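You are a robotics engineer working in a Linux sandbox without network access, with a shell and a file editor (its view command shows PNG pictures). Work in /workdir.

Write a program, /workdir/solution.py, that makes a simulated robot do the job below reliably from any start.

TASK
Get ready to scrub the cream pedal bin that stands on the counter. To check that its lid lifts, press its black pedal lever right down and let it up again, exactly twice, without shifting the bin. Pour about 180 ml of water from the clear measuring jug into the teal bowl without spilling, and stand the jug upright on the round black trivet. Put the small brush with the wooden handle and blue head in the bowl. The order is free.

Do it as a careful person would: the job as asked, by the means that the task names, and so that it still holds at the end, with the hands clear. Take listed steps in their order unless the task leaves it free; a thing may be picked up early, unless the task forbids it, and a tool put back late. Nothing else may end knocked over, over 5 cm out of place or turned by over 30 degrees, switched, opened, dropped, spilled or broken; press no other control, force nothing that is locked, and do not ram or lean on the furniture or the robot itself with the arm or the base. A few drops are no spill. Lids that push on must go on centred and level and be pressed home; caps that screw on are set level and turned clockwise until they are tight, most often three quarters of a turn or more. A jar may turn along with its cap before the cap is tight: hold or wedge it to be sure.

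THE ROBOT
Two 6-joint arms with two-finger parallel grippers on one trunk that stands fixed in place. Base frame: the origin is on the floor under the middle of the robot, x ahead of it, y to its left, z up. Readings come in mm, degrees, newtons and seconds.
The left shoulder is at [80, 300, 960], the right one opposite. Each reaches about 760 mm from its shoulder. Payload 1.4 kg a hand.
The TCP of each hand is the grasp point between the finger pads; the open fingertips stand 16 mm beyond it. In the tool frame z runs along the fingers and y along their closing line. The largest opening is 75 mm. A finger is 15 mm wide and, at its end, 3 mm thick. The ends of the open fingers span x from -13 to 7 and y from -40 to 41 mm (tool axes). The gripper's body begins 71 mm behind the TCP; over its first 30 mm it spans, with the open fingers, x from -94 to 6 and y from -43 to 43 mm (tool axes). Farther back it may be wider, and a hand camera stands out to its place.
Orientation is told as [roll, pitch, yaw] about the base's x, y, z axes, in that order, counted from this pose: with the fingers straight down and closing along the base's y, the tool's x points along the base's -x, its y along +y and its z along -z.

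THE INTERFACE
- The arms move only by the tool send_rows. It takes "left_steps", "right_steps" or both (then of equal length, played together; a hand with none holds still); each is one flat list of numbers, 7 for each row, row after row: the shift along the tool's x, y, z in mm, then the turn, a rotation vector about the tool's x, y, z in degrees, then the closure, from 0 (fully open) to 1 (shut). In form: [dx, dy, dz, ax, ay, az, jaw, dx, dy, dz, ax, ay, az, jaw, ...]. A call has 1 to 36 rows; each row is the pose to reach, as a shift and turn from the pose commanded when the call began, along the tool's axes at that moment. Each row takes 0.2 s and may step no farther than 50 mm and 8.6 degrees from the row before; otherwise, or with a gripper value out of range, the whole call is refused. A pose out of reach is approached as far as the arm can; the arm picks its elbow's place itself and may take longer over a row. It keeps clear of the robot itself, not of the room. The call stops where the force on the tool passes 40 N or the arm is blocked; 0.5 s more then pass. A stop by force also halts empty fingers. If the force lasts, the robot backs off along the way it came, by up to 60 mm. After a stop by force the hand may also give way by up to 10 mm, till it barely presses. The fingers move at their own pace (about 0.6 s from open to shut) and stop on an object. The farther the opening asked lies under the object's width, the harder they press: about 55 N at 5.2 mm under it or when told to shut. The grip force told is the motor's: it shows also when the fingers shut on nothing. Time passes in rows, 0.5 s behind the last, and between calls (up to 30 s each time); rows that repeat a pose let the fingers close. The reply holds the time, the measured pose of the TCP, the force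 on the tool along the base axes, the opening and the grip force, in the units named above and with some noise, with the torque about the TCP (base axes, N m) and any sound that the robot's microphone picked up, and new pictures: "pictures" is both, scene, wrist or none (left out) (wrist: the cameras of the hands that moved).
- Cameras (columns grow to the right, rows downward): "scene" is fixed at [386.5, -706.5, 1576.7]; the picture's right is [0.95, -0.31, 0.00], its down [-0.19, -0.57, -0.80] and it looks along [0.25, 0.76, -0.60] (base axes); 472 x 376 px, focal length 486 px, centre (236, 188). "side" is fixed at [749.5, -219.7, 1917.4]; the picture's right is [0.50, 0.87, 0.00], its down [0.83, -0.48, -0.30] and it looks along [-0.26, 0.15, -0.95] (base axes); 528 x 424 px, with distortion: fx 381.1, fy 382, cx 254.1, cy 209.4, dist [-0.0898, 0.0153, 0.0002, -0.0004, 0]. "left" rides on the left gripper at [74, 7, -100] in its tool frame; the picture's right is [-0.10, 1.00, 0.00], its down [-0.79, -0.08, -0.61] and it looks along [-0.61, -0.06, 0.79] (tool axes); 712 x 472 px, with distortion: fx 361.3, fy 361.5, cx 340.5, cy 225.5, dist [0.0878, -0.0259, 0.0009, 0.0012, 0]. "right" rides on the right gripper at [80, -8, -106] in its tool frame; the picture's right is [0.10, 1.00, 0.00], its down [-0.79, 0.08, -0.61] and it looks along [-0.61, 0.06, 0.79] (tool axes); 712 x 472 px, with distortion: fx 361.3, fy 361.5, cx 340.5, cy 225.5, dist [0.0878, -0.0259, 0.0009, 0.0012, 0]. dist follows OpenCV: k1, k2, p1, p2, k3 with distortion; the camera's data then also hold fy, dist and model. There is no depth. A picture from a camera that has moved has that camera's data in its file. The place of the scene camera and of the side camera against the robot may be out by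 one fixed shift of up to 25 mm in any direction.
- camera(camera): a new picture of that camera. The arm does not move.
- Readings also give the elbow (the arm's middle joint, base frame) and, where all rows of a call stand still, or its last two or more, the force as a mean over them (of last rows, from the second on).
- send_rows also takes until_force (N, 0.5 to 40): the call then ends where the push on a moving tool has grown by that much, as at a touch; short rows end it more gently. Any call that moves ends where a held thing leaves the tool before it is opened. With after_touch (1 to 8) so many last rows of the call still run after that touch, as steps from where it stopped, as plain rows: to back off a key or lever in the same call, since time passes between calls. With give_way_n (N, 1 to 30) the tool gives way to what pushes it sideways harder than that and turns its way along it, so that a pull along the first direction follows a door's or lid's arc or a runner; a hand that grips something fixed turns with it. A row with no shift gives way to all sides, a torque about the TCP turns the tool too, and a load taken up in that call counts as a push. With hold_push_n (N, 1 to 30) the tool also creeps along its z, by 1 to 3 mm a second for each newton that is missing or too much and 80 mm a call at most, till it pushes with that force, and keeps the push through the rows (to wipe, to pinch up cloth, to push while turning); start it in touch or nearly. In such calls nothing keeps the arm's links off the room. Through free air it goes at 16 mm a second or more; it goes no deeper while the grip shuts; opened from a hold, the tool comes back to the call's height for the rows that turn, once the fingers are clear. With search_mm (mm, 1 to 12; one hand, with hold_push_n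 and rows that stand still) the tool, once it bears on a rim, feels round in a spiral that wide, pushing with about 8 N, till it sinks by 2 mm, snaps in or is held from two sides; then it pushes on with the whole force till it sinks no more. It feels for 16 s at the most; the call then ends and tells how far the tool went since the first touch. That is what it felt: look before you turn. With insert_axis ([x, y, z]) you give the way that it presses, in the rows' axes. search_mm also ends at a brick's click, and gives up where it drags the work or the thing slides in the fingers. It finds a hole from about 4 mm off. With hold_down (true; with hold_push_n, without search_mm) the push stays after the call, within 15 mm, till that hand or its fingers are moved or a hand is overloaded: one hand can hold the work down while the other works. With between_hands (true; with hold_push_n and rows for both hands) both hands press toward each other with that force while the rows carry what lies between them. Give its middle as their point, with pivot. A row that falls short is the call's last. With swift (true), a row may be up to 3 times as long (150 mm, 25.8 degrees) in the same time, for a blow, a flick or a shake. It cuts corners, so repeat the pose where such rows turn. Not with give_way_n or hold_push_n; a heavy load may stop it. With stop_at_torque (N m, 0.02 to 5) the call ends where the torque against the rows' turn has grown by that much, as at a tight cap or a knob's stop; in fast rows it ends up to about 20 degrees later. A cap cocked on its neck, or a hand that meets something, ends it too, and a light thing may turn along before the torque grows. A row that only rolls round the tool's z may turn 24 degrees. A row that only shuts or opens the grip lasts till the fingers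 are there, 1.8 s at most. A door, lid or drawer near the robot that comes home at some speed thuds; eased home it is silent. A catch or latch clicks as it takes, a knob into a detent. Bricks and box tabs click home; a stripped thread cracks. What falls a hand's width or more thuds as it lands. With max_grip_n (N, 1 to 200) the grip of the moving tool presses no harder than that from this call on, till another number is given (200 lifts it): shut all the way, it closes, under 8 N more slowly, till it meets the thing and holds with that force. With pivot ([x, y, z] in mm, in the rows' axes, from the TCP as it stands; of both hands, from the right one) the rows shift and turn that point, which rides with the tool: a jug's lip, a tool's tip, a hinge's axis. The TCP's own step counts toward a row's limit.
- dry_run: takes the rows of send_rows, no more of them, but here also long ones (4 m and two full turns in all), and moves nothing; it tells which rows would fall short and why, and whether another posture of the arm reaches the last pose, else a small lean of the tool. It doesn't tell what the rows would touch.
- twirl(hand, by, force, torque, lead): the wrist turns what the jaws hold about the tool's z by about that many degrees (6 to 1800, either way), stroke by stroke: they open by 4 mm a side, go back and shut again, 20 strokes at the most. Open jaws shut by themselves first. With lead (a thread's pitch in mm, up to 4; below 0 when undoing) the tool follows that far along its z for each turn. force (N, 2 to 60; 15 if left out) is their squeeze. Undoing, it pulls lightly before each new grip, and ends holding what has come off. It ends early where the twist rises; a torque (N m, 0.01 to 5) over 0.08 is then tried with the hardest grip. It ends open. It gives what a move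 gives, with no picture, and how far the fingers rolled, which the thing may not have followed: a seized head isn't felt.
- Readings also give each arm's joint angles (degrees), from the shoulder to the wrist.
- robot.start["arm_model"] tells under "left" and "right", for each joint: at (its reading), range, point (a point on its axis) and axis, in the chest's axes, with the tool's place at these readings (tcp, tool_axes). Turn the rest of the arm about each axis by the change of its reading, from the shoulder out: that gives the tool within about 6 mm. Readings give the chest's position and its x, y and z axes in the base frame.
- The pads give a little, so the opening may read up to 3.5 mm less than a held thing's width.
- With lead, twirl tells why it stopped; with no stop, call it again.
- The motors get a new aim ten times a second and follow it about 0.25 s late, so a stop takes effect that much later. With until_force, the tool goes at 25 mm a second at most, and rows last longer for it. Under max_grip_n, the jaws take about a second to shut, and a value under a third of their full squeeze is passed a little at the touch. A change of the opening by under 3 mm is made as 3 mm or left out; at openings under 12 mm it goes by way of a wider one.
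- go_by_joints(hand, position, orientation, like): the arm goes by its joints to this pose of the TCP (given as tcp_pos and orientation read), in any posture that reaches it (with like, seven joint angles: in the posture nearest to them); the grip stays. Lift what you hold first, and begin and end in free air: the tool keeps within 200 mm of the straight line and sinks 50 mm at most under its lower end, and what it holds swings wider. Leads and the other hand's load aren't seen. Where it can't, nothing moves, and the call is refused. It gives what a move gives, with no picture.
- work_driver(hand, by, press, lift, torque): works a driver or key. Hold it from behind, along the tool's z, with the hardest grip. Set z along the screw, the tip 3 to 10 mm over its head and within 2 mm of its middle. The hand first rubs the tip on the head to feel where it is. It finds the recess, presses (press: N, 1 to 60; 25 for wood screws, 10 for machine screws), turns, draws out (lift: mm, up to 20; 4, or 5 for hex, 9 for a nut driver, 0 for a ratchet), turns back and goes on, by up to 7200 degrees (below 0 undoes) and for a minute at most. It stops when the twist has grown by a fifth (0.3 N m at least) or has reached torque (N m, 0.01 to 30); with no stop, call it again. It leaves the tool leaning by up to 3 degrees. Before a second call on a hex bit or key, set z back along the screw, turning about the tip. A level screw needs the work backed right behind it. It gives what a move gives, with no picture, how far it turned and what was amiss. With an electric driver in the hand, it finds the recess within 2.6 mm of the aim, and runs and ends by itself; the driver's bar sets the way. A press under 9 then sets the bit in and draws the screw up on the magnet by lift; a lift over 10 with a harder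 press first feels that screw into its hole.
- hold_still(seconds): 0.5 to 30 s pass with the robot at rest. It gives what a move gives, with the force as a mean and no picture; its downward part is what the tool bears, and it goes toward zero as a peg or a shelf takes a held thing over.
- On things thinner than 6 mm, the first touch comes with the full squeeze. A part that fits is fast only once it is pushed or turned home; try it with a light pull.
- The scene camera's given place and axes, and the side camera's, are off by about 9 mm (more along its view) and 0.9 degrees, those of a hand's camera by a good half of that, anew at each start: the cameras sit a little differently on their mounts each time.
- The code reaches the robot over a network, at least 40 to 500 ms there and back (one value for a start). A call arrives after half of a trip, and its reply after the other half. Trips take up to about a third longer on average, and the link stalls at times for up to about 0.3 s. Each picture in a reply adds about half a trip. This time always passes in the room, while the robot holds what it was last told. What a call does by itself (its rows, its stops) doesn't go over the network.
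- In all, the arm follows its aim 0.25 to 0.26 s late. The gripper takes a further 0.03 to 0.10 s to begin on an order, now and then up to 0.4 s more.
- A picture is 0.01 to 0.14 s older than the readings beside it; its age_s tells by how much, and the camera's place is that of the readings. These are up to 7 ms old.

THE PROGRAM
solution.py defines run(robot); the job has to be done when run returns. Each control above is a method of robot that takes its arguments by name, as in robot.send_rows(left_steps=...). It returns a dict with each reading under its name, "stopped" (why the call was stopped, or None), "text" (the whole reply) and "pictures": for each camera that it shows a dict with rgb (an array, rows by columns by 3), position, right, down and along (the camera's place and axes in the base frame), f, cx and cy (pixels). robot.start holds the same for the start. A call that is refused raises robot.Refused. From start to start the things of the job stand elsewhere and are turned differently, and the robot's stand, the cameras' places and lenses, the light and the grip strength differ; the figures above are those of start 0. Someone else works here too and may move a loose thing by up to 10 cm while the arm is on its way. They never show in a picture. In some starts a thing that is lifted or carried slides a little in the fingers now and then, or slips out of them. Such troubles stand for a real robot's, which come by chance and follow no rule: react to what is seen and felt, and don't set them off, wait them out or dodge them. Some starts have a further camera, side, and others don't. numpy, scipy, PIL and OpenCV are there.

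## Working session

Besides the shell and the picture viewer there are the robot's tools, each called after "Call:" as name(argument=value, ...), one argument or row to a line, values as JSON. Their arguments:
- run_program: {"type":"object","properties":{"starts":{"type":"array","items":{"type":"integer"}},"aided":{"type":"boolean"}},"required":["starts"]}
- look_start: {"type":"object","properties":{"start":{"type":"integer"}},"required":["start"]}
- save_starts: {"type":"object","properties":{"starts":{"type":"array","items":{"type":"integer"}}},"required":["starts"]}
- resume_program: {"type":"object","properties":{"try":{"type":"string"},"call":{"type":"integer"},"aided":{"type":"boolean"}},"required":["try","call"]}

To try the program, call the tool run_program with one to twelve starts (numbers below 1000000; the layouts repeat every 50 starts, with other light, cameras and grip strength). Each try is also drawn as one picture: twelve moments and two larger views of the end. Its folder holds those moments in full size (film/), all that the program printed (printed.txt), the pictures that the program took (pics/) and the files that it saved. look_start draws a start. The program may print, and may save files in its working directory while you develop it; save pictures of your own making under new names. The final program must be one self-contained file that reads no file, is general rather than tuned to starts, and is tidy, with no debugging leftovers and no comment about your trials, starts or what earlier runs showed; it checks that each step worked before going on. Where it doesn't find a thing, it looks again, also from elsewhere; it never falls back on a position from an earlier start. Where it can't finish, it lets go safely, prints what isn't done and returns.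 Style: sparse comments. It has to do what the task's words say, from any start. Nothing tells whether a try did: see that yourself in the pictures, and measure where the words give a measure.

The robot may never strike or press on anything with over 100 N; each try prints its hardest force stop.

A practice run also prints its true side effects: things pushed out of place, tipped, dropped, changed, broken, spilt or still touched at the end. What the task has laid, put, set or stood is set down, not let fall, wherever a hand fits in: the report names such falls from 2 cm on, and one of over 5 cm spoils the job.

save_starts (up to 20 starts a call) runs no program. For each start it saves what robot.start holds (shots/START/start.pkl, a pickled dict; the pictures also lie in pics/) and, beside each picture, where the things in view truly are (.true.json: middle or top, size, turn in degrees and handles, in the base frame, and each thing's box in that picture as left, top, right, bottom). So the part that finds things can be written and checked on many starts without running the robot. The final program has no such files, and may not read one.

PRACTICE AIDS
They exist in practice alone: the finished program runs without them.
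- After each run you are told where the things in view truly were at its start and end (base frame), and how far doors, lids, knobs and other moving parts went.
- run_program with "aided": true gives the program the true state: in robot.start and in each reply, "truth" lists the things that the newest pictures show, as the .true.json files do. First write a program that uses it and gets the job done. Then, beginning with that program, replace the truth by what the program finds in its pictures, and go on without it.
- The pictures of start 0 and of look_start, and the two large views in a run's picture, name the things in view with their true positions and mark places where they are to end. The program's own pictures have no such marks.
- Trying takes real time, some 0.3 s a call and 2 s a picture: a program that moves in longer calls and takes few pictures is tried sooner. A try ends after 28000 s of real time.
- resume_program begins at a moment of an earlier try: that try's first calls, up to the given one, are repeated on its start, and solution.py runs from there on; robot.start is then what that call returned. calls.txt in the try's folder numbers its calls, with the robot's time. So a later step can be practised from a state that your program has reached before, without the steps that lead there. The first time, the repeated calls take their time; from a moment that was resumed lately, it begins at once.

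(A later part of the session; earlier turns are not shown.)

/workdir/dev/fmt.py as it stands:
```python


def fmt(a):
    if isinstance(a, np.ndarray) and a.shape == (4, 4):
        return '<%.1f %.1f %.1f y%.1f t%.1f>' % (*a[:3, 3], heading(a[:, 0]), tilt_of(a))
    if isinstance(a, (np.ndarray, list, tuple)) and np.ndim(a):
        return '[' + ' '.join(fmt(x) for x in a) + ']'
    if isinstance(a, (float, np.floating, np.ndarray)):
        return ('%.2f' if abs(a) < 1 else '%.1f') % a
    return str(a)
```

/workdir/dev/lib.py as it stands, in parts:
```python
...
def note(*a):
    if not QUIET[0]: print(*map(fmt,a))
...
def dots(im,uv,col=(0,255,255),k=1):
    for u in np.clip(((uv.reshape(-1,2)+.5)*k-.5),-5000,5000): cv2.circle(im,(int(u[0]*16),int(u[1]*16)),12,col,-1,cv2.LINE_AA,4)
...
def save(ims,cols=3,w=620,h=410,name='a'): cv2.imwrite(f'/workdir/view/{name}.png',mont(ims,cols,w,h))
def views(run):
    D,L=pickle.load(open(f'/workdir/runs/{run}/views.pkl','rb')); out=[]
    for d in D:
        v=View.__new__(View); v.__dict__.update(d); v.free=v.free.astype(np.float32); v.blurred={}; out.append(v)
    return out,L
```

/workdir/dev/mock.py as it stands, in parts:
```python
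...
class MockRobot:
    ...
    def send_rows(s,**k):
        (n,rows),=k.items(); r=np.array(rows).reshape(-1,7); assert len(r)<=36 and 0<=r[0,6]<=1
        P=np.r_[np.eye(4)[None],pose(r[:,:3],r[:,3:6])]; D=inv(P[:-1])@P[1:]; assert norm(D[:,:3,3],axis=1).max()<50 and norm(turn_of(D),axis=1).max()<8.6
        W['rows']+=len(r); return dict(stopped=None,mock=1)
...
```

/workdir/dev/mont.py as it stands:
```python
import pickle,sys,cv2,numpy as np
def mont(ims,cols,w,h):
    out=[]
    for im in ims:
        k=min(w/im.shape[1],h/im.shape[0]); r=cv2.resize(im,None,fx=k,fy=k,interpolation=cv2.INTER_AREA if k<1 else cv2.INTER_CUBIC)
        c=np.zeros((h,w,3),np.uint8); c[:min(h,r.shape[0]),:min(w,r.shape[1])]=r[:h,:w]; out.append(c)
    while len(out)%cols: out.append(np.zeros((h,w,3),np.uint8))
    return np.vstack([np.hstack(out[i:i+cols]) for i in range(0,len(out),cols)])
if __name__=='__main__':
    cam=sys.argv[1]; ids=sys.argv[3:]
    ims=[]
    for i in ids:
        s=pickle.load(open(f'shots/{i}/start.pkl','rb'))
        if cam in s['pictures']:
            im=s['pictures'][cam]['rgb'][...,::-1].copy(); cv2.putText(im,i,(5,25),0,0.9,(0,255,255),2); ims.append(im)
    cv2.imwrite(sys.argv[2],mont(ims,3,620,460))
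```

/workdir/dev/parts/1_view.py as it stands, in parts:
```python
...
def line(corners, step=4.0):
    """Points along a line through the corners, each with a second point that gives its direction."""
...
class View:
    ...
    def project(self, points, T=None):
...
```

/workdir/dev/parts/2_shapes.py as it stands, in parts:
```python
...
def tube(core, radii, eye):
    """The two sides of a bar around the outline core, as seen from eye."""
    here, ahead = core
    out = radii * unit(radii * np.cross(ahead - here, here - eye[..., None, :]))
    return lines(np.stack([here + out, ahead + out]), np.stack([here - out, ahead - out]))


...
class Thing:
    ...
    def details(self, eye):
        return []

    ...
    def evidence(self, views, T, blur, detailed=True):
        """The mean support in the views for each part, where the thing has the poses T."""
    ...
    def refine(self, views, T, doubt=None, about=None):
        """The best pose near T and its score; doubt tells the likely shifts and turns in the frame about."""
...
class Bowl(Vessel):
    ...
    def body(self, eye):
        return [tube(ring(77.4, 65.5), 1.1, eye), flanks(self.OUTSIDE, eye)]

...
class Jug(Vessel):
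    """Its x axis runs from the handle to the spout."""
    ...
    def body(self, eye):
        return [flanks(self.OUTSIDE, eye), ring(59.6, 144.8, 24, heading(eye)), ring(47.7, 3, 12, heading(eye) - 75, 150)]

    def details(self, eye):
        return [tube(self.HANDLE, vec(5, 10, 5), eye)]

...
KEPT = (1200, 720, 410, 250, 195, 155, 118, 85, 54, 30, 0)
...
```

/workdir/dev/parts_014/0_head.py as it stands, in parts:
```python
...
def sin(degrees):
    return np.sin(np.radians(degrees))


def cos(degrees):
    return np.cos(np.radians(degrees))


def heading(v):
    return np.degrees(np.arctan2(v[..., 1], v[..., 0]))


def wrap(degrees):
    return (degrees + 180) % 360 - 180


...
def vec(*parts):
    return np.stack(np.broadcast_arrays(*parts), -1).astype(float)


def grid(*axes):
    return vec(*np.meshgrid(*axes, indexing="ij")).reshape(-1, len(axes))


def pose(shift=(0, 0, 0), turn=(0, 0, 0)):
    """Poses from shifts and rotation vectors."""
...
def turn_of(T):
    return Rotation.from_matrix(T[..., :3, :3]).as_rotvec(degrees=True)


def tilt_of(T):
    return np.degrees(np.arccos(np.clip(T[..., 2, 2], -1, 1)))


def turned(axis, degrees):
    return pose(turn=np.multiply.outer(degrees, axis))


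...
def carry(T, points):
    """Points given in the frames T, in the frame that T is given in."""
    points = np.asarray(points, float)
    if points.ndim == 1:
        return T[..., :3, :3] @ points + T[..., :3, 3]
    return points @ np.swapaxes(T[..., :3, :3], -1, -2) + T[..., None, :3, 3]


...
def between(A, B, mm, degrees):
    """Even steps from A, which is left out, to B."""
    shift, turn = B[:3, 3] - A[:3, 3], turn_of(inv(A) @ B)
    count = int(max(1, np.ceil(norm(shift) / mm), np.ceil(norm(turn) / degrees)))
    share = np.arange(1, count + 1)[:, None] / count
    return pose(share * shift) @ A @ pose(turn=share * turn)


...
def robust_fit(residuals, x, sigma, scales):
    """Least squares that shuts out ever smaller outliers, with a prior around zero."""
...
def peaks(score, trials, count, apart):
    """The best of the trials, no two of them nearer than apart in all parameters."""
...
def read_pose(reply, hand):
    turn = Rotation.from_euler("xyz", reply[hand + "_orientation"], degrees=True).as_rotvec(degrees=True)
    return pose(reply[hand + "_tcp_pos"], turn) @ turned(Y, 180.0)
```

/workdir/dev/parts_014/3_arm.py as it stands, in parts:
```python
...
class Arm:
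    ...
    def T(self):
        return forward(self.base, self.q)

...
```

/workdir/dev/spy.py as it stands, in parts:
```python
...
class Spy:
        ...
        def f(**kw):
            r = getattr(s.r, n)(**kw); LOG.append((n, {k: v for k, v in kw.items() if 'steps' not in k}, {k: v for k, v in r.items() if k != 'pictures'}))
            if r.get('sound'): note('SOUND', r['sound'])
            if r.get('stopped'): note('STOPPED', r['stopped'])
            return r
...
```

View /workdir/view/a.png

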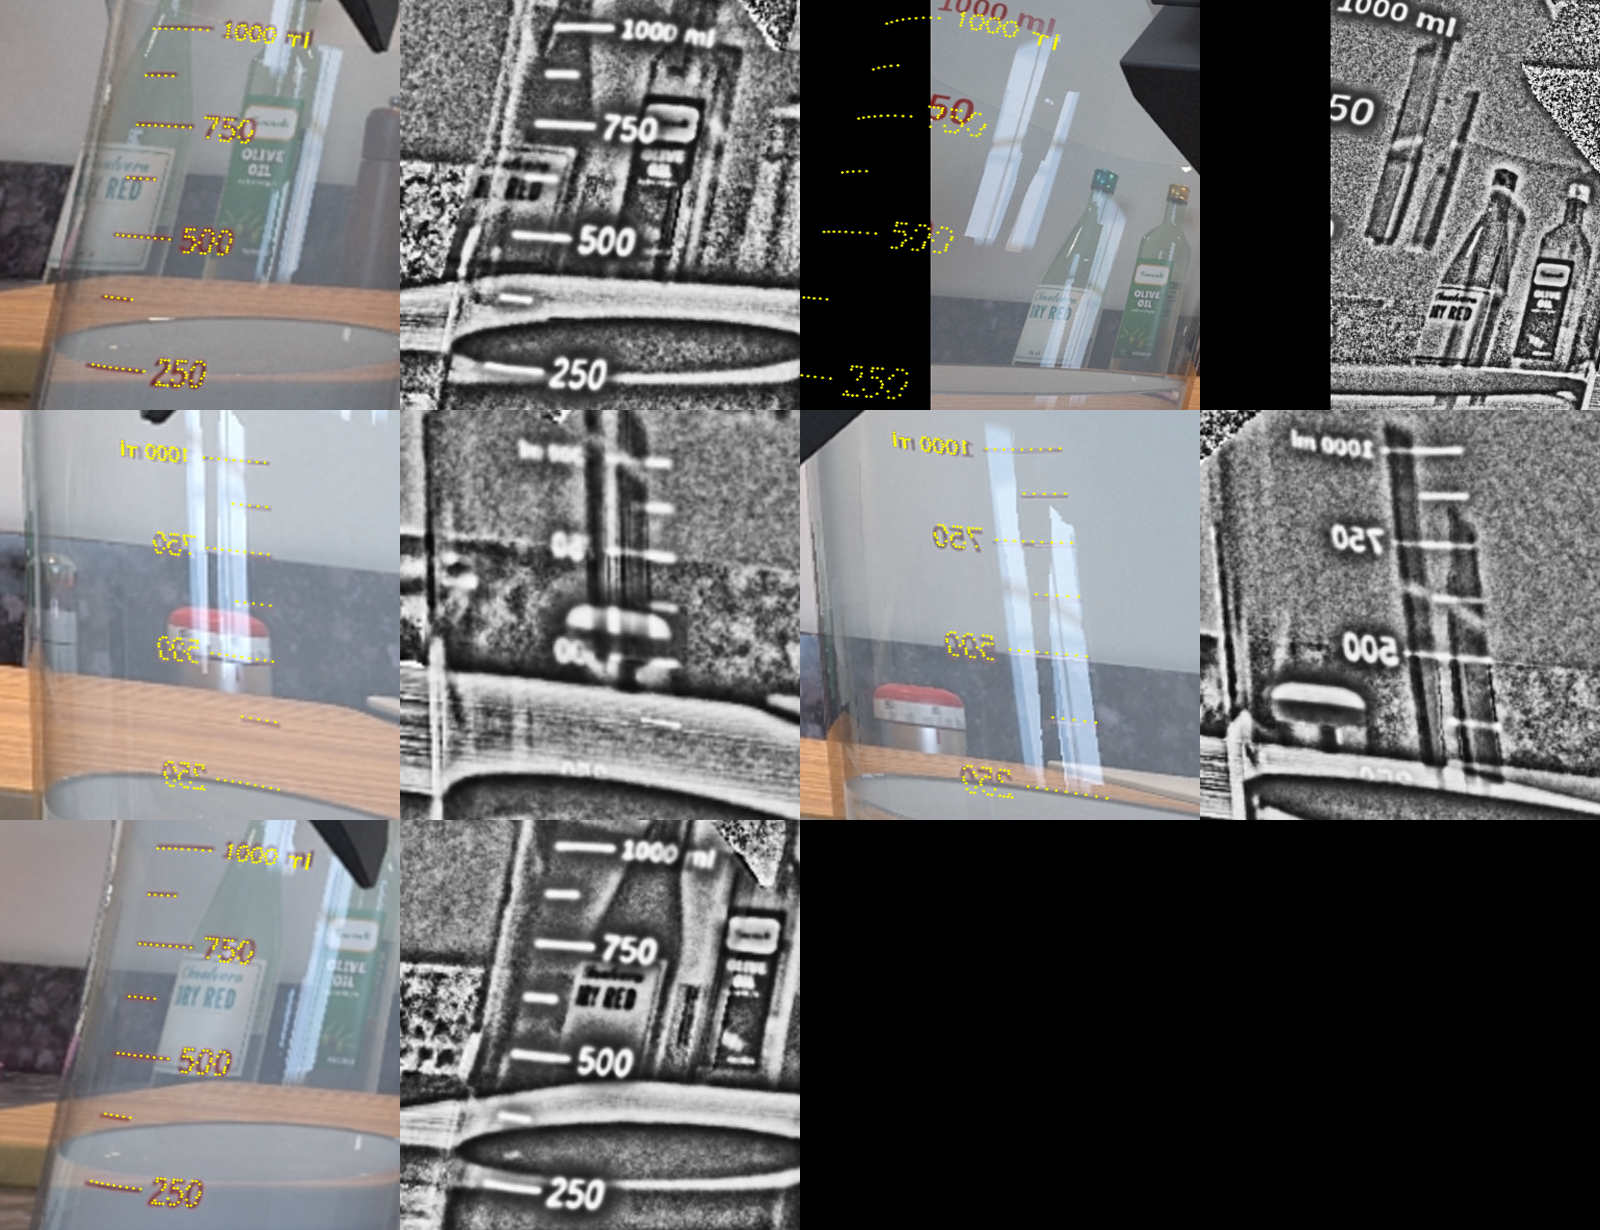

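```bash
cd /workdir/dev; cat > t28.py <<'E'
from lib import *
import re
def inhand(j,v,hold):
    A=v.T@inv(v.mount)
    def slid(x): return A@pose(x*(1-Y),x*Y)@hold
    tr=grid(np.arange(-6,16,1.5),np.arange(-14,15,2),np.arange(-12,13,2))
    fits=[j.refine([v],slid(x),vec(.6,.3,.6,.3,.6,.4),A) for x in [np.zeros(3)]+peaks(lambda x:j.evidence([v],slid(x),4.0).mean(1),tr,2,4)]
    return A,fits
if __name__=='__main__':
  ims=[]
  for run in ('014_start0','014_start8','010_start2'):
    V,L=views(run); j=Jug()
    ids=[int(re.match(r'\d+/(\d+)',l)[1]) for l in open(f'../runs/{run}/notes.txt') if 'hold jug' in l]
    h0=hold=V[ids[0]].hold; print(run)
    for i in range(ids[0],ids[-1]+2):
        v=V[i]
        if v.hand!=V[ids[0]].hand: continue
        t=time.time(); A,fits=inhand(j,v,hold); T,s=max(fits,key=lambda f:f[1]); hold=inv(A)@T; c=hold@inv(h0)
        tr=[x for x in v.truth if x['name']=='measuring jug'][0]
        note(i,c[:3,3],turn_of(c),[f[1] for f in fits],j.evidence([v],T,.7),'tilt',tilt_of(T),tr['tilt'],carry(T,(-16.5,0,72.5))-tr['centre'],time.time()-t)
        if (run[-1],i) in (('0',20),('0',27),('0',30),('0',36),('8',24),('8',42)):
            e=carry(inv(T),v.eye); im=np.ascontiguousarray((255*(v.rgb[...,::-1]/255)**.7).astype(np.uint8)); dots(im,v.project(carry(T,np.concatenate([p[0] for p in j.body(e)+j.details(e)]+j.prints)))); ims.append(np.ascontiguousarray(im[::-1,::-1]))
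  save(ims)
E
python t28.py
```

```text
014_start0
20 [0.78 1.3 2.6] [0.40 -1.8 -0.75] [0.22 0.19 0.20] [0.24 0.26 0.28 0.28 0.04] tilt 0.91 3 [6.6 2.4 2.7] 0.72
22 [-1.5 1.0 2.2] [0.45 -0.55 -1.00] [0.20 0.19 0.19] [0.27 0.15 0.29 0.16 0.11] tilt 1.2 3 [5.5 6.3 4.1] 0.77
24 [-1.5 1.3 3.1] [0.43 -2.2 -2.2] [0.25 0.25 0.20] [0.39 0.31 0.28 0.22 0.07] tilt 44.5 45 [6.3 9.1 2.7] 0.83
25 [-3.2 1.2 2.5] [0.68 -0.37 -1.8] [0.23 0.19 0.23] [0.40 0.09 0.27 0.30 0.09] tilt 74.0 74 [4.8 10.4 1.5] 0.82
27 [-4.8 2.1 4.6] [1.6 1.6 -2.1] [0.20 0.20 0.18] [0.32 0.18 0.23 0.20 0.09] tilt 45.0 45 [8.2 10.6 4.2] 0.72
28 [-3.0 1.8 3.8] [1.4 1.3 -2.1] [0.23 0.23 0.23] [0.44 0.23 0.23 0.22 0.04] tilt 77.3 77 [6.7 10.6 0.74] 0.78
30 [-3.5 1.6 4.1] [2.1 0.94 -1.5] [0.19 0.16 0.19] [0.32 0.03 0.24 0.26 0.12] tilt 44.7 45 [6.2 12.4 7.1] 0.79
31 [-2.8 1.1 4.1] [2.0 -0.42 -0.66] [0.22 0.20 0.16] [0.42 0.06 0.27 0.26 0.09] tilt 79.0 80 [5.0 19.0 2.3] 0.86
34 [-9.3 1.8 -2.4] [1.9 7.8 -1.6] [0.15 0.17 0.18] [0.35 0.07 0.29 0.20 0.03] tilt 15.3 12 [4.1 4.3 19.7] 0.88
36 [-10.6 1.3 -4.9] [2.0 6.3 -1.1] [0.18 0.17 0.18] [0.36 0.06 0.26 0.18 0.06] tilt 15.0 13 [4.6 6.4 21.1] 0.80
37 [-13.5 1.7 -6.1] [2.4 6.5 -1.0] [0.19 0.20 0.19] [0.30 0.09 0.31 0.23 0.06] tilt 12.6 9 [5.7 5.6 18.6] 0.89
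014_start8
20 [0.12 -0.63 3.8] [-0.53 -2.2 1.8] [0.27 0.27 0.27] [0.31 0.36 0.00 0.24 0.46] tilt 2.0 2 [5.2 -2.9 -1.2] 0.83
22 [-1.5 -0.97 -2.3] [-1.4 1.2 1.9] [0.20 0.22 0.18] [0.32 0.21 0.00 0.24 0.33] tilt 4.5 4 [5.0 -6.4 5.2] 0.86
24 [-1.1 -0.67 0.38] [-1.6 -0.62 2.2] [0.23 0.24 0.22] [0.29 0.28 0.00 0.18 0.45] tilt 44.8 44 [3.9 -4.1 3.3] 0.83
25 [-1.4 -0.73 1.3] [-1.2 -0.77 2.0] [0.30 0.30 0.29] [0.37 0.36 0.00 0.28 0.50] tilt 73.4 73 [4.0 -3.5 3.2] 0.74
27 [-1.8 -0.15 2.2] [-0.73 -1.0 2.5] [0.25 0.23 0.23] [0.28 0.33 0.00 0.15 0.51] tilt 43.9 43 [1.6 -1.9 3.0] 0.74
28 [-1.7 -0.42 2.8] [-0.73 -1.1 2.1] [0.30 0.30 0.27] [0.36 0.33 0.00 0.27 0.53] tilt 77.1 77 [3.5 -3.4 3.5] 0.77
30 [-0.64 -0.57 3.4] [-0.75 -1.8 2.1] [0.24 0.24 0.24] [0.27 0.30 0.00 0.14 0.53] tilt 44.0 44 [2.0 -1.3 2.7] 0.65
31 [-0.08 -0.35 4.7] [-0.26 -2.4 1.9] [0.32 0.32 0.32] [0.34 0.38 0.00 0.33 0.55] tilt 79.2 79 [3.2 -2.3 2.8] 0.80
33 [-0.18 -0.54 5.3] [-0.20 -2.6 2.0] [0.26 0.26 0.24] [0.26 0.30 0.00 0.17 0.55] tilt 43.7 44 [1.6 0.20 1.7] 0.63
34 [0.40 -0.78 6.0] [-0.17 -3.0 1.7] [0.32 0.32 0.31] [0.34 0.39 0.00 0.31 0.56] tilt 81.5 82 [3.6 -0.38 1.9] 0.86
36 [-0.69 -0.10 8.2] [0.73 -2.8 2.0] [0.24 0.24 0.23] [0.25 0.25 0.00 0.15 0.55] tilt 43.3 44 [2.7 1.7 1.5] 0.85
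37 [-1.8 -0.56 4.3] [-0.41 -1.7 2.3] [0.31 0.31 0.33] [0.38 0.39 0.00 0.29 0.57] tilt 83.2 83 [4.4 -1.9 2.5] 0.79
40 [2.4 0.44 10.2] [-0.50 -6.3 1.8] [0.24 0.24 0.24] [0.39 0.24 0.00 0.31 0.28] tilt 1.1 6 [7.2 2.1 -4.4] 0.77
42 [-2.3 -0.14 3.7] [-0.33 -0.32 2.0] [0.21 0.23 0.22] [0.22 0.21 0.00 0.31 0.42] tilt 5.9 7 [3.6 -1.5 1.2] 0.85
43 [-1.2 -0.58 6.9] [0.28 -2.2 2.0] [0.23 0.23 0.24] [0.23 0.27 0.00 0.27 0.43] tilt 3.3 6 [4.9 -0.05 -1.8] 0.64
010_start2
44 [3.7 0.07 3.9] [-0.90 -8.6 -1.5] [0.19 0.20 0.16] [0.38 0.07 0.35 0.19 0.04] tilt 7.8 2 [2.3 -7.6 -0.84] 0.85
46 [-1.3 1.5 13.0] [-1.6 -4.5 -1.8] [0.18 0.21 0.21] [0.27 0.24 0.29 0.22 0.04] tilt 2.3 3 [6.2 2.9 -2.2] 0.80
48 [5.6 -0.35 11.4] [-1.4 -6.9 -1.2] [0.19 0.20 0.20] [0.33 0.21 0.24 0.24 0.02] tilt 37.8 40 [8.1 -2.7 -3.2] 0.85
49 [5.4 0.12 13.2] [-1.2 -7.9 -1.1] [0.23 0.19 0.19] [0.34 0.20 0.26 0.31 0.03] tilt 65.9 68 [11.8 -3.0 -0.40] 0.83
51 [5.7 0.06 13.1] [-1.4 -8.0 -1.3] [0.21 0.18 0.19] [0.36 0.13 0.29 0.26 0.04] tilt 40.0 41 [11.3 -4.0 -4.4] 0.82
52 [4.0 1.2 13.1] [-1.6 -9.1 -2.7] [0.22 0.21 0.20] [0.31 0.14 0.32 0.30 0.03] tilt 72.6 73 [11.6 -2.4 -1.5] 0.81
54 [3.6 0.43 13.9] [-1.3 -7.4 -1.5] [0.23 0.21 0.23] [0.42 0.17 0.28 0.26 0.03] tilt 40.6 41 [11.8 -2.5 -3.5] 0.80
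55 [3.3 0.36 12.5] [-1.0 -7.2 -2.1] [0.26 0.24 0.25] [0.44 0.19 0.31 0.33 0.03] tilt 75.5 76 [11.1 -0.93 1.3] 0.80
57 [-2.1 -0.10 4.1] [-2.3 0.05 -2.9] [0.22 0.22 0.26] [0.22 0.16 0.26 0.26 0.41] tilt 40.9 42 [2.1 -5.6 1.5] 0.73
58 [-3.4 0.80 4.6] [-2.4 -0.15 -3.1] [0.30 0.24 0.24] [0.24 0.14 0.39 0.33 0.42] tilt 76.7 77 [-0.13 0.22 2.1] 0.72
64 [7.8 1.5 7.0] [-1.5 -8.6 -2.8] [0.22 0.23 0.23] [0.27 0.29 0.29 0.22 0.09] tilt 9.0 1 [0.82 -1.5 -0.07] 0.75
66 [8.5 0.98 4.6] [-3.0 -11.9 -3.8] [0.21 0.23 0.22] [0.30 0.25 0.30 0.21 0.13] tilt 10.4 2 [-3.4 -4.7 -0.08] 0.78
67 [6.3 1.1 3.6] [-2.2 -10.0 -3.4] [0.23 0.24 0.23] [0.28 0.29 0.31 0.24 0.08] tilt 9.8 0 [-1.6 -3.9 0.48] 0.78
```

View /workdir/view/a.png

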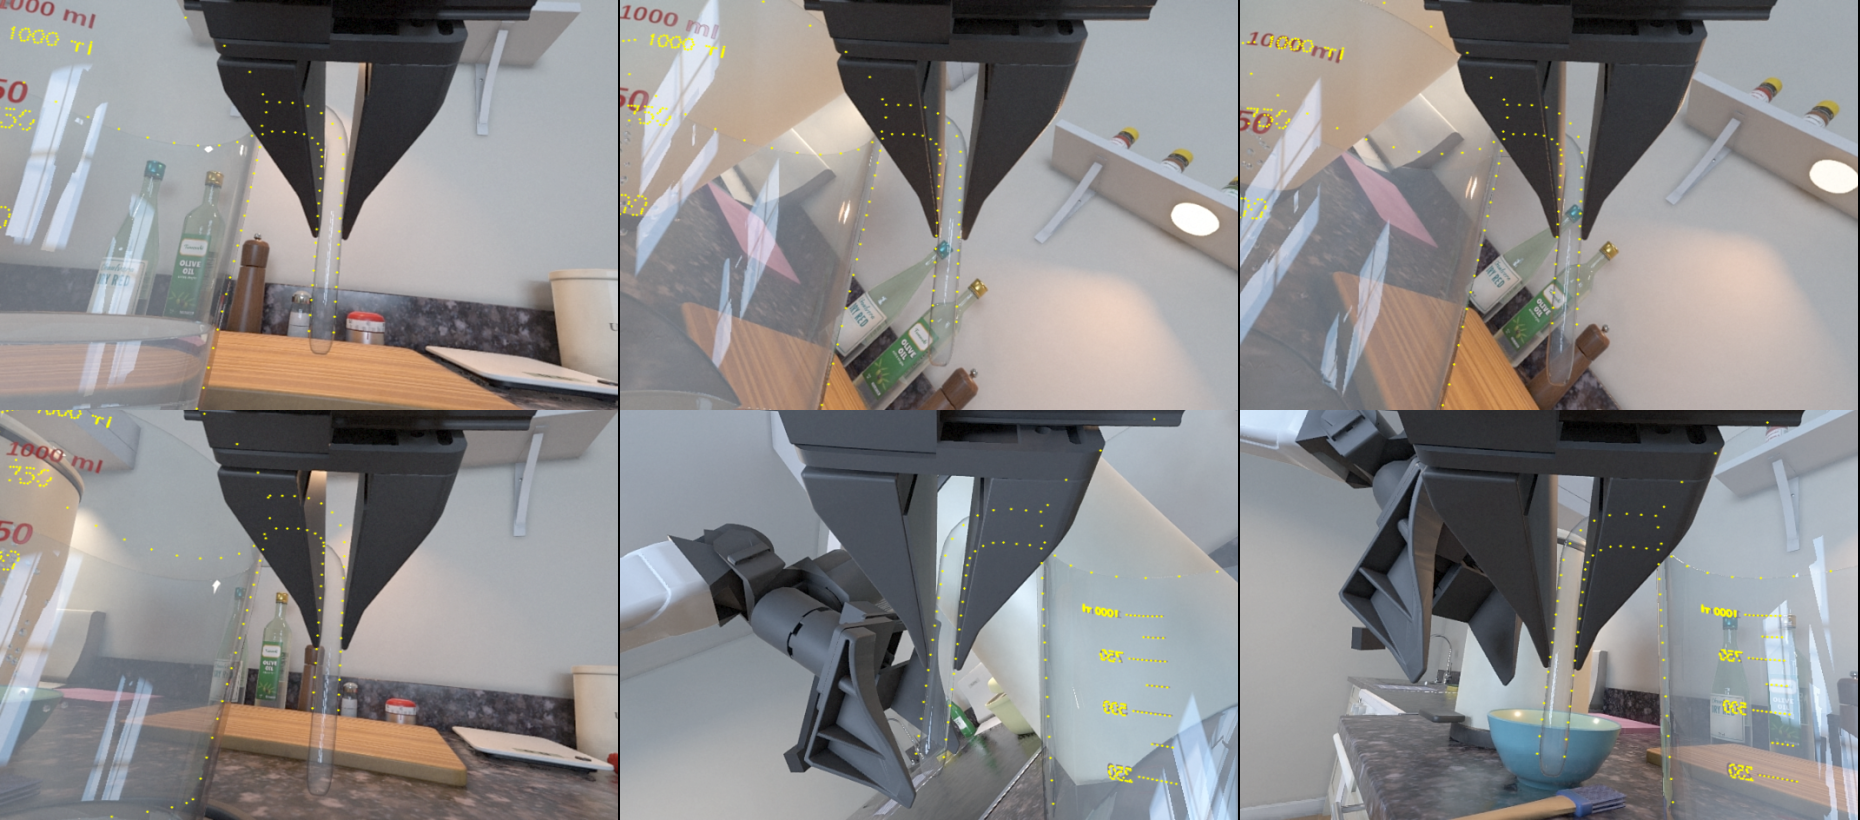

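```bash
cd /workdir/dev; cat > t29.py <<'E'
from lib import *
import re
for run in ('014_start0','014_start8','010_start2'):
    V,L=views(run); j=Jug()
    ids=[int(re.match(r'\d+/(\d+)',l)[1]) for l in open(f'../runs/{run}/notes.txt') if 'hold jug' in l]
    h0=V[ids[0]].hold; print(run)
    for i in range(ids[0],ids[-1]+2):
        v=V[i]
        if v.hand!=V[ids[0]].hand: continue
        A=v.T@inv(v.mount); T=A@h0
        tr=[x for x in v.truth if x['name']=='measuring jug'][0]
        def res(x):
            U=T@pose((-96,0,81))@pose(x[:3],x[3:])@pose((96,0,-81))
            box=carry(U,grid((-103,70),(-60,60),(0,145)))[:,2]
            return np.r_[carry(U,(-16.5,0,72.5))-tr['centre'],carry(U,(-96.5,0,81))-tr['handles'][0],tilt_of(U)-tr['tilt'],wrap(heading(U[:,0])-tr['yaw']-180)*cos(tr['tilt']), .5*(box.max()-box.min()-np.diff(tr['foot_top_z']))]
        x=robust_fit(res,np.zeros(6)+.1,np.ones(6)*10,[30]*4+[5]*8)
        note(i,x[:3],x[3:],abs(res(x)).max())
E
python t29.py
```

```text
014_start0
20 [-1.3 -1.5 -3.5] [1.4 1.5 3.5] 0.26
22 [-2.7 -0.76 -2.5] [1.5 1.9 3.8] 0.38
24 [-1.9 0.23 -5.9] [0.96 2.3 3.6] 0.55
25 [0.05 -0.09 -6.6] [0.33 1.8 3.0] 0.33
27 [-1.3 -0.18 -6.0] [-2.0 2.1 3.6] 0.48
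28 [-0.26 -0.74 -9.2] [1.1 1.6 3.1] 0.77
30 [-1.4 -3.2 -12.4] [3.7 1.6 3.1] 0.75
31 [-0.54 -2.5 -15.9] [1.1 1.9 2.7] 1.0
34 [-2.5 -3.8 -13.5] [5.1 0.32 3.5] 1.1
36 [-4.7 -2.9 -11.3] [4.3 2.0 3.5] 0.91
37 [-3.1 -2.8 -6.9] [3.2 1.2 4.6] 0.79
014_start8
20 [-2.9 0.69 -1.6] [-1.9 0.33 -1.4] 0.56
22 [-6.7 4.0 -4.1] [-1.1 1.6 -0.97] 0.35
24 [-1.5 6.3 -6.7] [-0.67 1.6 -1.9] 0.36
25 [1.7 6.3 -6.1] [0.18 1.6 -1.6] 0.54
27 [-0.02 6.2 -4.8] [-0.64 1.3 -1.8] 0.44
28 [2.2 6.8 -5.9] [-0.51 1.6 -1.4] 0.60
30 [0.30 6.4 -4.7] [-0.84 1.7 -1.7] 0.35
31 [1.7 6.5 -6.5] [0.16 1.4 -1.3] 0.55
33 [-0.02 6.2 -4.8] [-1.1 1.3 -1.6] 0.77
34 [2.2 6.4 -6.0] [-0.58 1.7 -1.5] 0.56
36 [0.26 5.9 -4.9] [-1.0 1.5 -1.5] 0.56
37 [1.8 6.3 -5.9] [-0.09 1.7 -1.4] 0.54
40 [-4.4 4.9 -1.9] [-0.92 1.1 -1.6] 0.51
42 [-3.6 5.0 -1.8] [-1.6 0.41 -1.7] 0.98
43 [-3.1 4.9 -0.64] [-1.1 0.53 -1.7] 0.61
010_start2
44 [7.1 -4.0 -3.0] [1.9 0.39 3.4] 0.88
46 [3.4 -8.0 -0.80] [-0.97 1.4 3.5] 0.45
48 [4.0 -6.6 -0.22] [0.67 2.2 3.2] 0.74
49 [4.3 -5.8 1.8] [0.38 2.1 2.9] 0.58
51 [5.6 -7.1 2.4] [-1.4 2.1 3.4] 0.61
52 [2.8 -4.7 1.7] [-2.3 1.9 2.9] 0.63
54 [5.5 -6.3 2.4] [-0.54 1.9 3.0] 0.51
55 [3.1 -4.5 0.54] [0.28 2.0 2.9] 0.65
57 [5.5 -6.7 2.8] [-0.44 2.1 3.5] 0.73
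58 [2.9 -4.7 0.18] [0.92 2.0 2.9] 0.43
64 [3.2 -7.1 -8.6] [0.33 2.2 3.8] 0.55
66 [3.2 -7.4 -8.6] [0.58 2.1 3.6] 0.62
67 [3.3 -6.7 -7.0] [0.14 1.9 3.8] 0.70
```

```bash
cd /workdir/dev; cat > t28.py <<'E'
from lib import *
import re
G=pose((-96,0,81))
END=line([(-96+4.8*cos(a),0,34.5-4.5*sin(a)) for a in range(20,161,20)],1.5)
Jug.details=lambda self,eye:[tube(self.HANDLE, vec(5, 10, 5), eye),END] 
def inhand(j,v,hold):
    A=v.T@inv(v.mount)
    def slid(x): return A@hold@G@pose(x*(1-X),x*X)@inv(G)
    tr=grid(np.arange(-6,7,1.5),np.arange(-6,7,1.5),np.arange(-14,3,1))
    fits=[j.refine([v],slid(x),vec(.2,.5,.5,.5,.2,.4),slid(x)@G) for x in [np.zeros(3)]+peaks(lambda x:j.evidence([v],slid(x),3.0)@vec(1,1,1,1,.5,3)-1e-3*(x*x)@vec(1,1,.1),tr,2,3)]
    return A,fits
if __name__=='__main__':
  ims=[]
  for run in ('014_start0','014_start8','010_start2'):
    V,L=views(run); j=Jug()
    ids=[int(re.match(r'\d+/(\d+)',l)[1]) for l in open(f'../runs/{run}/notes.txt') if 'hold jug' in l]
    h0=hold=V[ids[0]].hold@G@pose(turn=(0,1.7,-2.5 if run[-1]=='8' else 2.5))@inv(G); print(run)
    for i in range(ids[0],ids[-1]+2):
        v=V[i]
        if v.hand!=V[ids[0]].hand: continue
        t=time.time(); A,fits=inhand(j,v,h0); T,s=max(fits,key=lambda f:f[1]); hold=inv(A)@T; c=inv(h0@G)@hold@G
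        tr=[x for x in v.truth if x['name']=='measuring jug'][0]
        note(i,c[:3,3],turn_of(c),[f[1] for f in fits],j.evidence([v],T,.7),'tilt',tilt_of(T),tr['tilt'],carry(T,(-16.5,0,72.5))-tr['centre'])
        if (run[-1],i) in (('0',20),('0',27),('0',30),('0',36),('8',24),('2',66)):
            e=carry(inv(T),v.eye); im=np.ascontiguousarray((255*(v.rgb[...,::-1]/255)**.7).astype(np.uint8)); dots(im,v.project(carry(T,np.concatenate([p[0] for p in j.body(e)+j.details(e)]+j.prints)))); ims.append(np.ascontiguousarray(im[::-1,::-1]))
  save(ims)
E
python t28.py
```

```text
014_start0
20 [1.2 -3.0 -2.3] [-2.4 -1.1 -2.5] [0.23 0.23 0.23] [0.22 0.24 0.25 0.26 0.41 0.04] tilt 1.2 3 [7.2 2.5 2.1]
22 [0.73 0.98 1.00] [1.3 0.44 1.2] [0.18 0.21 0.18] [0.30 0.10 0.00 0.20 0.27 0.41] tilt 2.9 3 [-2.8 2.7 3.1]
24 [0.49 -4.8 2.6] [-6.5 -0.21 -0.06] [0.19 0.21 0.19] [0.31 0.05 0.26 0.30 0.27 0.06] tilt 43.8 45 [4.6 10.4 5.2]
25 [-0.13 -4.2 -4.2] [-8.3 -1.8 0.33] [0.20 0.25 0.24] [0.47 0.07 0.28 0.33 0.26 0.13] tilt 71.5 74 [3.8 6.4 1.3]
27 [0.67 1.2 -1.7] [3.2 0.68 0.39] [0.19 0.21 0.20] [0.29 0.29 0.00 0.26 0.08 0.36] tilt 44.9 45 [-2.2 3.4 1.7]
28 [0.89 -3.9 -7.1] [-1.6 -0.66 -1.6] [0.17 0.22 0.17] [0.48 0.14 0.00 0.30 0.39 0.04] tilt 75.7 77 [5.7 4.1 -0.40]
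30 [0.68 -2.7 -14.7] [-5.9 -0.90 -0.19] [0.11 0.17 0.17] [0.26 0.03 0.00 0.30 0.34 0.11] tilt 42.6 45 [1.6 0.69 -2.6]
31 [0.88 -6.1 -13.7] [0.88 -0.43 -1.3] [0.13 0.21 0.14] [0.45 0.20 0.00 0.31 0.30 0.04] tilt 78.9 80 [5.1 4.2 -0.85]
34 [1.2 -1.3 -11.0] [5.2 -0.45 0.83] [0.13 0.20 0.15] [0.32 0.17 0.00 0.18 0.21 0.32] tilt 12.6 12 [-2.9 2.7 2.5]
36 [1.1 -1.8 -11.7] [5.0 -0.53 1.8] [0.15 0.24 0.17] [0.35 0.24 0.00 0.25 0.27 0.38] tilt 13.7 13 [-3.0 4.8 0.58]
37 [1.4 -1.7 -7.2] [3.8 -0.62 0.68] [0.17 0.21 0.15] [0.29 0.01 0.00 0.24 0.34 0.39] tilt 9.8 9 [0.28 4.4 -0.86]
014_start8
20 [0.67 7.0 -0.33] [2.2 0.38 1.4] [0.26 0.28 0.28] [0.31 0.35 0.00 0.13 0.48 0.45] tilt 2.2 2 [7.5 -3.2 -0.59]
22 [-0.41 7.4 -0.38] [1.7 0.42 0.68] [0.21 0.21 0.20] [0.22 0.20 0.00 0.17 0.27 0.45] tilt 2.2 4 [7.1 -0.73 2.8]
24 [0.45 5.2 1.1] [0.96 0.77 1.7] [0.20 0.22 0.21] [0.31 0.26 0.00 0.14 0.19 0.46] tilt 44.5 44 [5.4 -2.1 3.4]
25 [0.45 4.9 -0.48] [2.1 0.58 1.9] [0.24 0.23 0.24] [0.33 0.34 0.00 0.24 0.00 0.56] tilt 73.3 73 [3.7 -1.3 2.8]
27 [-0.55 6.0 0.95] [1.1 0.74 1.1] [0.24 0.26 0.23] [0.23 0.29 0.00 0.14 0.37 0.54] tilt 43.7 43 [2.1 -0.37 3.4]
28 [0.38 4.8 1.3] [1.00 0.81 1.9] [0.24 0.24 0.24] [0.39 0.32 0.00 0.24 0.00 0.55] tilt 77.3 77 [4.1 -2.8 3.5]
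30 [0.51 1.3 1.4] [0.23 0.59 3.1] [0.25 0.25 0.25] [0.28 0.31 0.00 0.09 0.37 0.48] tilt 44.2 44 [2.5 -3.1 4.0]
31 [0.21 5.2 -1.2] [2.4 0.28 1.8] [0.25 0.26 0.27] [0.33 0.39 0.00 0.32 0.00 0.56] tilt 79.2 79 [3.4 -2.0 2.9]
33 [-1.1 5.4 -0.01] [1.8 0.84 1.0] [0.21 0.23 0.23] [0.29 0.30 0.00 0.12 0.15 0.51] tilt 44.3 44 [0.56 -0.31 3.3]
34 [0.37 5.4 0.38] [1.7 0.65 1.8] [0.26 0.27 0.27] [0.38 0.39 0.00 0.29 -0.00 0.57] tilt 82.1 82 [4.8 -1.6 2.5]
36 [-1.1 6.9 -0.21] [2.0 0.64 0.68] [0.21 0.22 0.23] [0.28 0.32 0.00 0.09 0.17 0.55] tilt 44.1 44 [1.7 0.52 3.1]
37 [0.37 4.7 0.80] [1.3 0.71 2.0] [0.30 0.30 0.29] [0.38 0.38 0.00 0.28 0.25 0.57] tilt 83.4 83 [4.7 -2.2 2.6]
40 [0.55 2.4 2.2] [-1.5 0.12 1.8] [0.25 0.25 0.26] [0.23 0.28 0.00 0.33 0.40 0.32] tilt 6.9 6 [3.1 -4.2 3.6]
42 [0.39 3.1 0.50] [-0.24 -0.24 2.5] [0.25 0.25 0.25] [0.23 0.20 0.00 0.32 0.40 0.38] tilt 6.3 7 [3.6 -2.2 1.7]
43 [0.30 6.2 -0.03] [1.3 0.19 1.5] [0.24 0.25 0.24] [0.24 0.27 0.00 0.24 0.36 0.40] tilt 4.1 6 [4.4 -0.42 -0.88]
010_start2
44 [0.12 -4.5 0.03] [-0.12 -0.26 0.66] [0.24 0.25 0.24] [0.27 0.09 0.30 0.17 0.28 0.38] tilt 1.3 2 [0.83 -7.7 2.3]
46 [-2.0 -1.2 -0.10] [0.21 -0.06 -1.3] [0.25 0.22 0.16] [0.34 0.21 0.27 0.13 0.20 0.38] tilt 3.5 3 [0.61 -6.8 0.30]
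48 [0.87 -6.2 -0.68] [0.12 -0.12 2.6] [0.22 0.27 0.17] [0.16 0.18 0.25 0.28 0.39 0.35] tilt 38.6 40 [-0.96 -3.7 1.8]
49 [0.19 -5.0 0.51] [-0.07 0.16 1.2] [0.22 0.22 0.13] [0.23 0.16 0.15 0.25 0.07 0.46] tilt 67.2 68 [0.41 -3.5 3.2]
51 [0.45 -5.0 -0.67] [0.09 -0.42 1.2] [0.23 0.23 0.16] [0.15 0.17 0.18 0.28 0.29 0.34] tilt 39.6 41 [1.2 -5.9 1.2]
52 [0.10 -4.1 0.33] [-0.07 -0.12 0.17] [0.24 0.23 0.19] [0.24 0.16 0.10 0.33 0.23 0.37] tilt 72.0 73 [0.67 -1.6 2.2]
54 [0.38 -5.0 0.65] [0.04 0.31 1.2] [0.23 0.25 0.23] [0.23 0.14 0.27 0.26 0.14 0.46] tilt 40.5 41 [1.1 -5.7 1.3]
55 [0.60 -4.7 0.39] [-0.27 -0.39 0.31] [0.26 0.26 0.22] [0.23 0.09 0.34 0.36 0.21 0.35] tilt 74.6 76 [0.15 -0.40 2.6]
57 [0.27 -4.7 -0.55] [0.00 -0.54 0.72] [0.26 0.26 0.26] [0.23 0.15 0.20 0.33 0.35 0.31] tilt 40.3 42 [2.2 -5.5 1.3]
58 [0.26 -4.5 -0.80] [-0.32 -0.92 0.56] [0.27 0.27 0.15] [0.24 0.11 0.24 0.36 0.42 0.27] tilt 75.5 77 [-0.21 -0.70 2.5]
64 [0.59 -2.0 -6.6] [-0.35 -0.49 0.35] [0.21 0.25 0.23] [0.28 0.16 0.00 0.26 0.41 0.39] tilt 2.4 1 [-1.2 -4.8 3.1]
66 [0.97 -2.6 -4.8] [-1.4 -0.43 -0.21] [0.17 0.27 0.26] [0.32 0.09 0.14 0.26 0.38 0.47] tilt 0.68 2 [-0.91 -3.7 4.7]
67 [0.71 -2.8 -3.5] [-4.0 -1.6 -0.94] [0.16 0.24 0.27] [0.25 0.22 0.25 0.28 0.32 0.30] tilt 4.3 0 [1.4 -2.6 6.0]
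```

View /workdir/view/a.png

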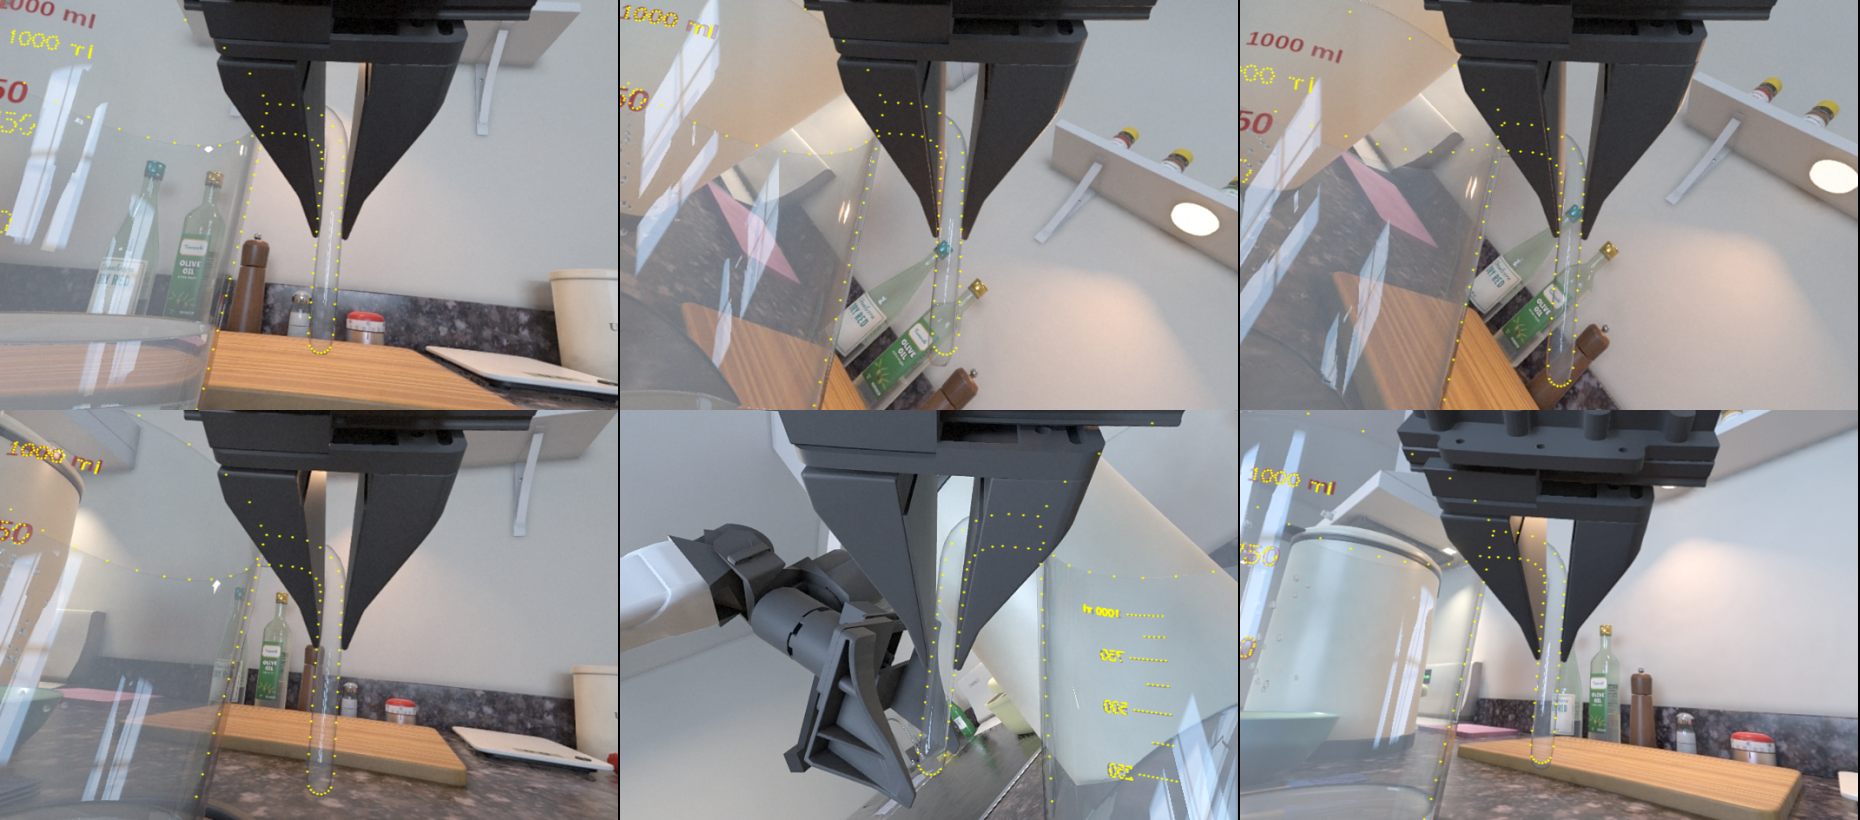

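```bash
cd /workdir/dev
cat > t30.py <<'E'
from lib import *
P=grid(np.arange(-59.5,60,1),np.arange(.5,60,1),np.arange(2.5,145,1)); P=P[norm(P[:,:2],axis=1)<46.5+.0828*P[:,2]]
for lip in (58.5,60,62,65,70):
    print(lip,[round(2*(((P-(lip,0,145))@vec(-sin(t),0,cos(t)))<0).sum()/1000) for t in (40,55,63,67,70,73,76,79,82,85)])
print(KEPT)
E
python t30.py; sed -n '66,122p' ../runs/014_start8/calls.txt | cut -c1-110 | awk 'NR%1==0' | head -60
```

```text
58.5 [770, 488, 310, 231, 177, 127, 84, 47, 18, 0]
60 [759, 471, 293, 214, 161, 113, 72, 37, 11, 0]
62 [743, 447, 270, 193, 141, 96, 57, 25, 4, 0]
65 [720, 413, 238, 164, 115, 73, 38, 13, 0, 0]
70 [681, 358, 189, 121, 77, 42, 17, 2, 0, 0]
(1200, 720, 410, 250, 195, 155, 118, 85, 54, 30, 0)
66 144.1 s send_rows
67 144.2 s camera
68 145.8 s send_rows
69 151.9 s send_rows
70 157.9 s send_rows
71 157.9 s camera
72 159.1 s send_rows
73 160.1 s send_rows
74 164.0 s send_rows
75 165.0 s send_rows
76 166.6 s send_rows
77 166.7 s camera
78 167.6 s camera
79 170.5 s send_rows
80 177.9 s send_rows
81 182.7 s send_rows
82 182.7 s camera
83 186.8 s send_rows
84 189.5 s send_rows
85 189.6 s camera
86 190.1 s camera
87 193.8 s send_rows
88 198.8 s send_rows
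89 203.6 s send_rows
90 203.6 s camera
91 208.0 s send_rows
92 210.9 s send_rows
93 211.0 s camera
94 211.4 s camera
95 215.6 s send_rows
96 219.9 s send_rows
97 224.7 s send_rows
98 224.8 s camera
99 229.4 s send_rows
100 232.2 s send_rows
101 232.3 s camera
102 232.8 s camera
103 237.2 s send_rows
104 241.6 s send_rows
105 246.4 s send_rows
106 246.4 s camera
107 251.4 s send_rows
108 254.2 s send_rows
109 254.3 s camera
110 255.2 s camera
111 259.9 s send_rows
112 263.7 s send_rows
113 268.5 s send_rows
114 268.5 s camera
115 273.6 s send_rows
116 276.3 s send_rows
117 276.4 s camera
118 282.0 s send_rows
119 289.2 s send_rows
120 289.3 s camera
121 291.4 s send_rows
122 299.1 s send_rows
```

```bash
cd /workdir/dev; cat parts/0_head.py > ../solution.py; cat >> ../solution.py <<'E'


def run(robot):
    r = robot.send_rows(right_steps=[0, 0, 0, 0, 0, 0, 1])
    A = read_pose(r, "right")
    d = vec(cos(-30), sin(-30), 0)
    lip = vec(530, 30, 1050) - 25 * d
    B = pose(-140 * d + 10 * Z) @ A
    lip = lip - 140 * d
    P = list(between(A, B, 12, 3)) + [pose(lip) @ turned(np.cross(Z, d), a) @ pose(-lip) @ B for a in range(2, 66, 2)]
    P += P[-1:] * 25
    sent = A
    for part in np.array_split(np.array(P), 2):
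        s = inv(sent) @ part
        r = robot.send_rows(right_steps=np.c_[s[:, :3, 3], turn_of(s), np.ones(len(s))].ravel().tolist())
        sent = part[-1]
E
cp ../solution.py dump.py
```

```text
(no output)
```

Call:
resume_program(
  try="014_start8",
  call=76,
  aided=true,
)

```text
start 8: the program ran to its end; ended at 182 s after 3 calls; force stops 0; side effects: water jug tipped; spilled 252 ml or g; water jug is still touched; something was spilt; picture: runs/015_start8/film.png
truly, at the start (base frame, mm): pedal middle [470.0, 250.0, 954.0], turned to -0.0 degrees (shut 0.0, open 6.0); measuring jug middle [617.0, -169.0, 987.0], turned 89.0 degrees; teal bowl middle [530.0, 30.0, 949.0], turned -90.0 degrees; trivet top [439.0, -214.0, 933.0], turned 83.0 degrees; pastry brush middle [450.0, -48.0, 921.0], turned 0.0 degrees; trivet middle [439.0, -214.0, 924.0], turned 83.0 degrees; mushroom gills middle [463.0, -534.0, 940.0], turned -90.0 degrees; mushroom gills middle [471.0, -524.0, 940.0], turned -90.0 degrees; mushroom gills middle [462.0, -556.0, 940.0], turned -90.0 degrees; mushroom gills middle [490.0, -521.0, 940.0], turned -90.0 degrees; mushroom gills middle [466.0, -572.0, 940.0], turned -90.0 degrees; mushroom gills middle [509.0, -524.0, 940.0], turned -90.0 degrees; portobello mushroom middle [490.0, -550.0, 933.0], turned -90.0 degrees; mushroom stem middle [490.0, -550.0, 951.0], turned -90.0 degrees; mushroom gills middle [517.0, -534.0, 940.0], turned -90.0 degrees; mushroom gills middle [518.0, -556.0, 940.0], turned -90.0 degrees
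truly, at the end (base frame, mm): pedal middle [470.0, 250.0, 954.0], turned to -0.0 degrees (shut 0.0, open 6.0); measuring jug middle [338.0, 136.0, 1190.0], turned -50.0 degrees; teal bowl middle [530.0, 30.0, 949.0], turned -90.0 degrees; trivet top [439.0, -214.0, 933.0], turned 83.0 degrees; pastry brush middle [450.0, -48.0, 921.0], turned 0.0 degrees; pedal bin middle [620.0, 250.0, 1087.0], turned -90.0 degrees; pedal bin lid middle [619.0, 250.0, 1278.0], turned to -0.0 degrees (shut 0.0, open 94.0); front right burner knob middle [474.0, 620.0, 848.0], turned to 0.0 degrees (shut 0.0, open 190.0); top kitchen unit drawer middle [688.0, 244.0, 790.0], slid to 0.0 (shut 0.0, open 635.0)
truly, parts that move: pedal turns from 0 (shut) to 6 (open) degrees: -0 at the start, -0 to 6.5 on the way, -0 at the end; pedal bin lid turns from 0 (shut) to 94 (open) degrees: -0 at the start, -0 to -0 on the way, -0 at the end; front right burner knob turns from 0 (shut) to 190 (open) degrees: 0 at the start, 0 to 0 on the way, 0 at the end; top kitchen unit drawer slides from 0 (shut) to 635 (open) mm: 0 at the start, 0 to 0 on the way, 0 at the end; second kitchen unit drawer slides from 0 (shut) to 635 (open) mm: 0 at the start, 0 to 0 on the way, 0 at the end
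```

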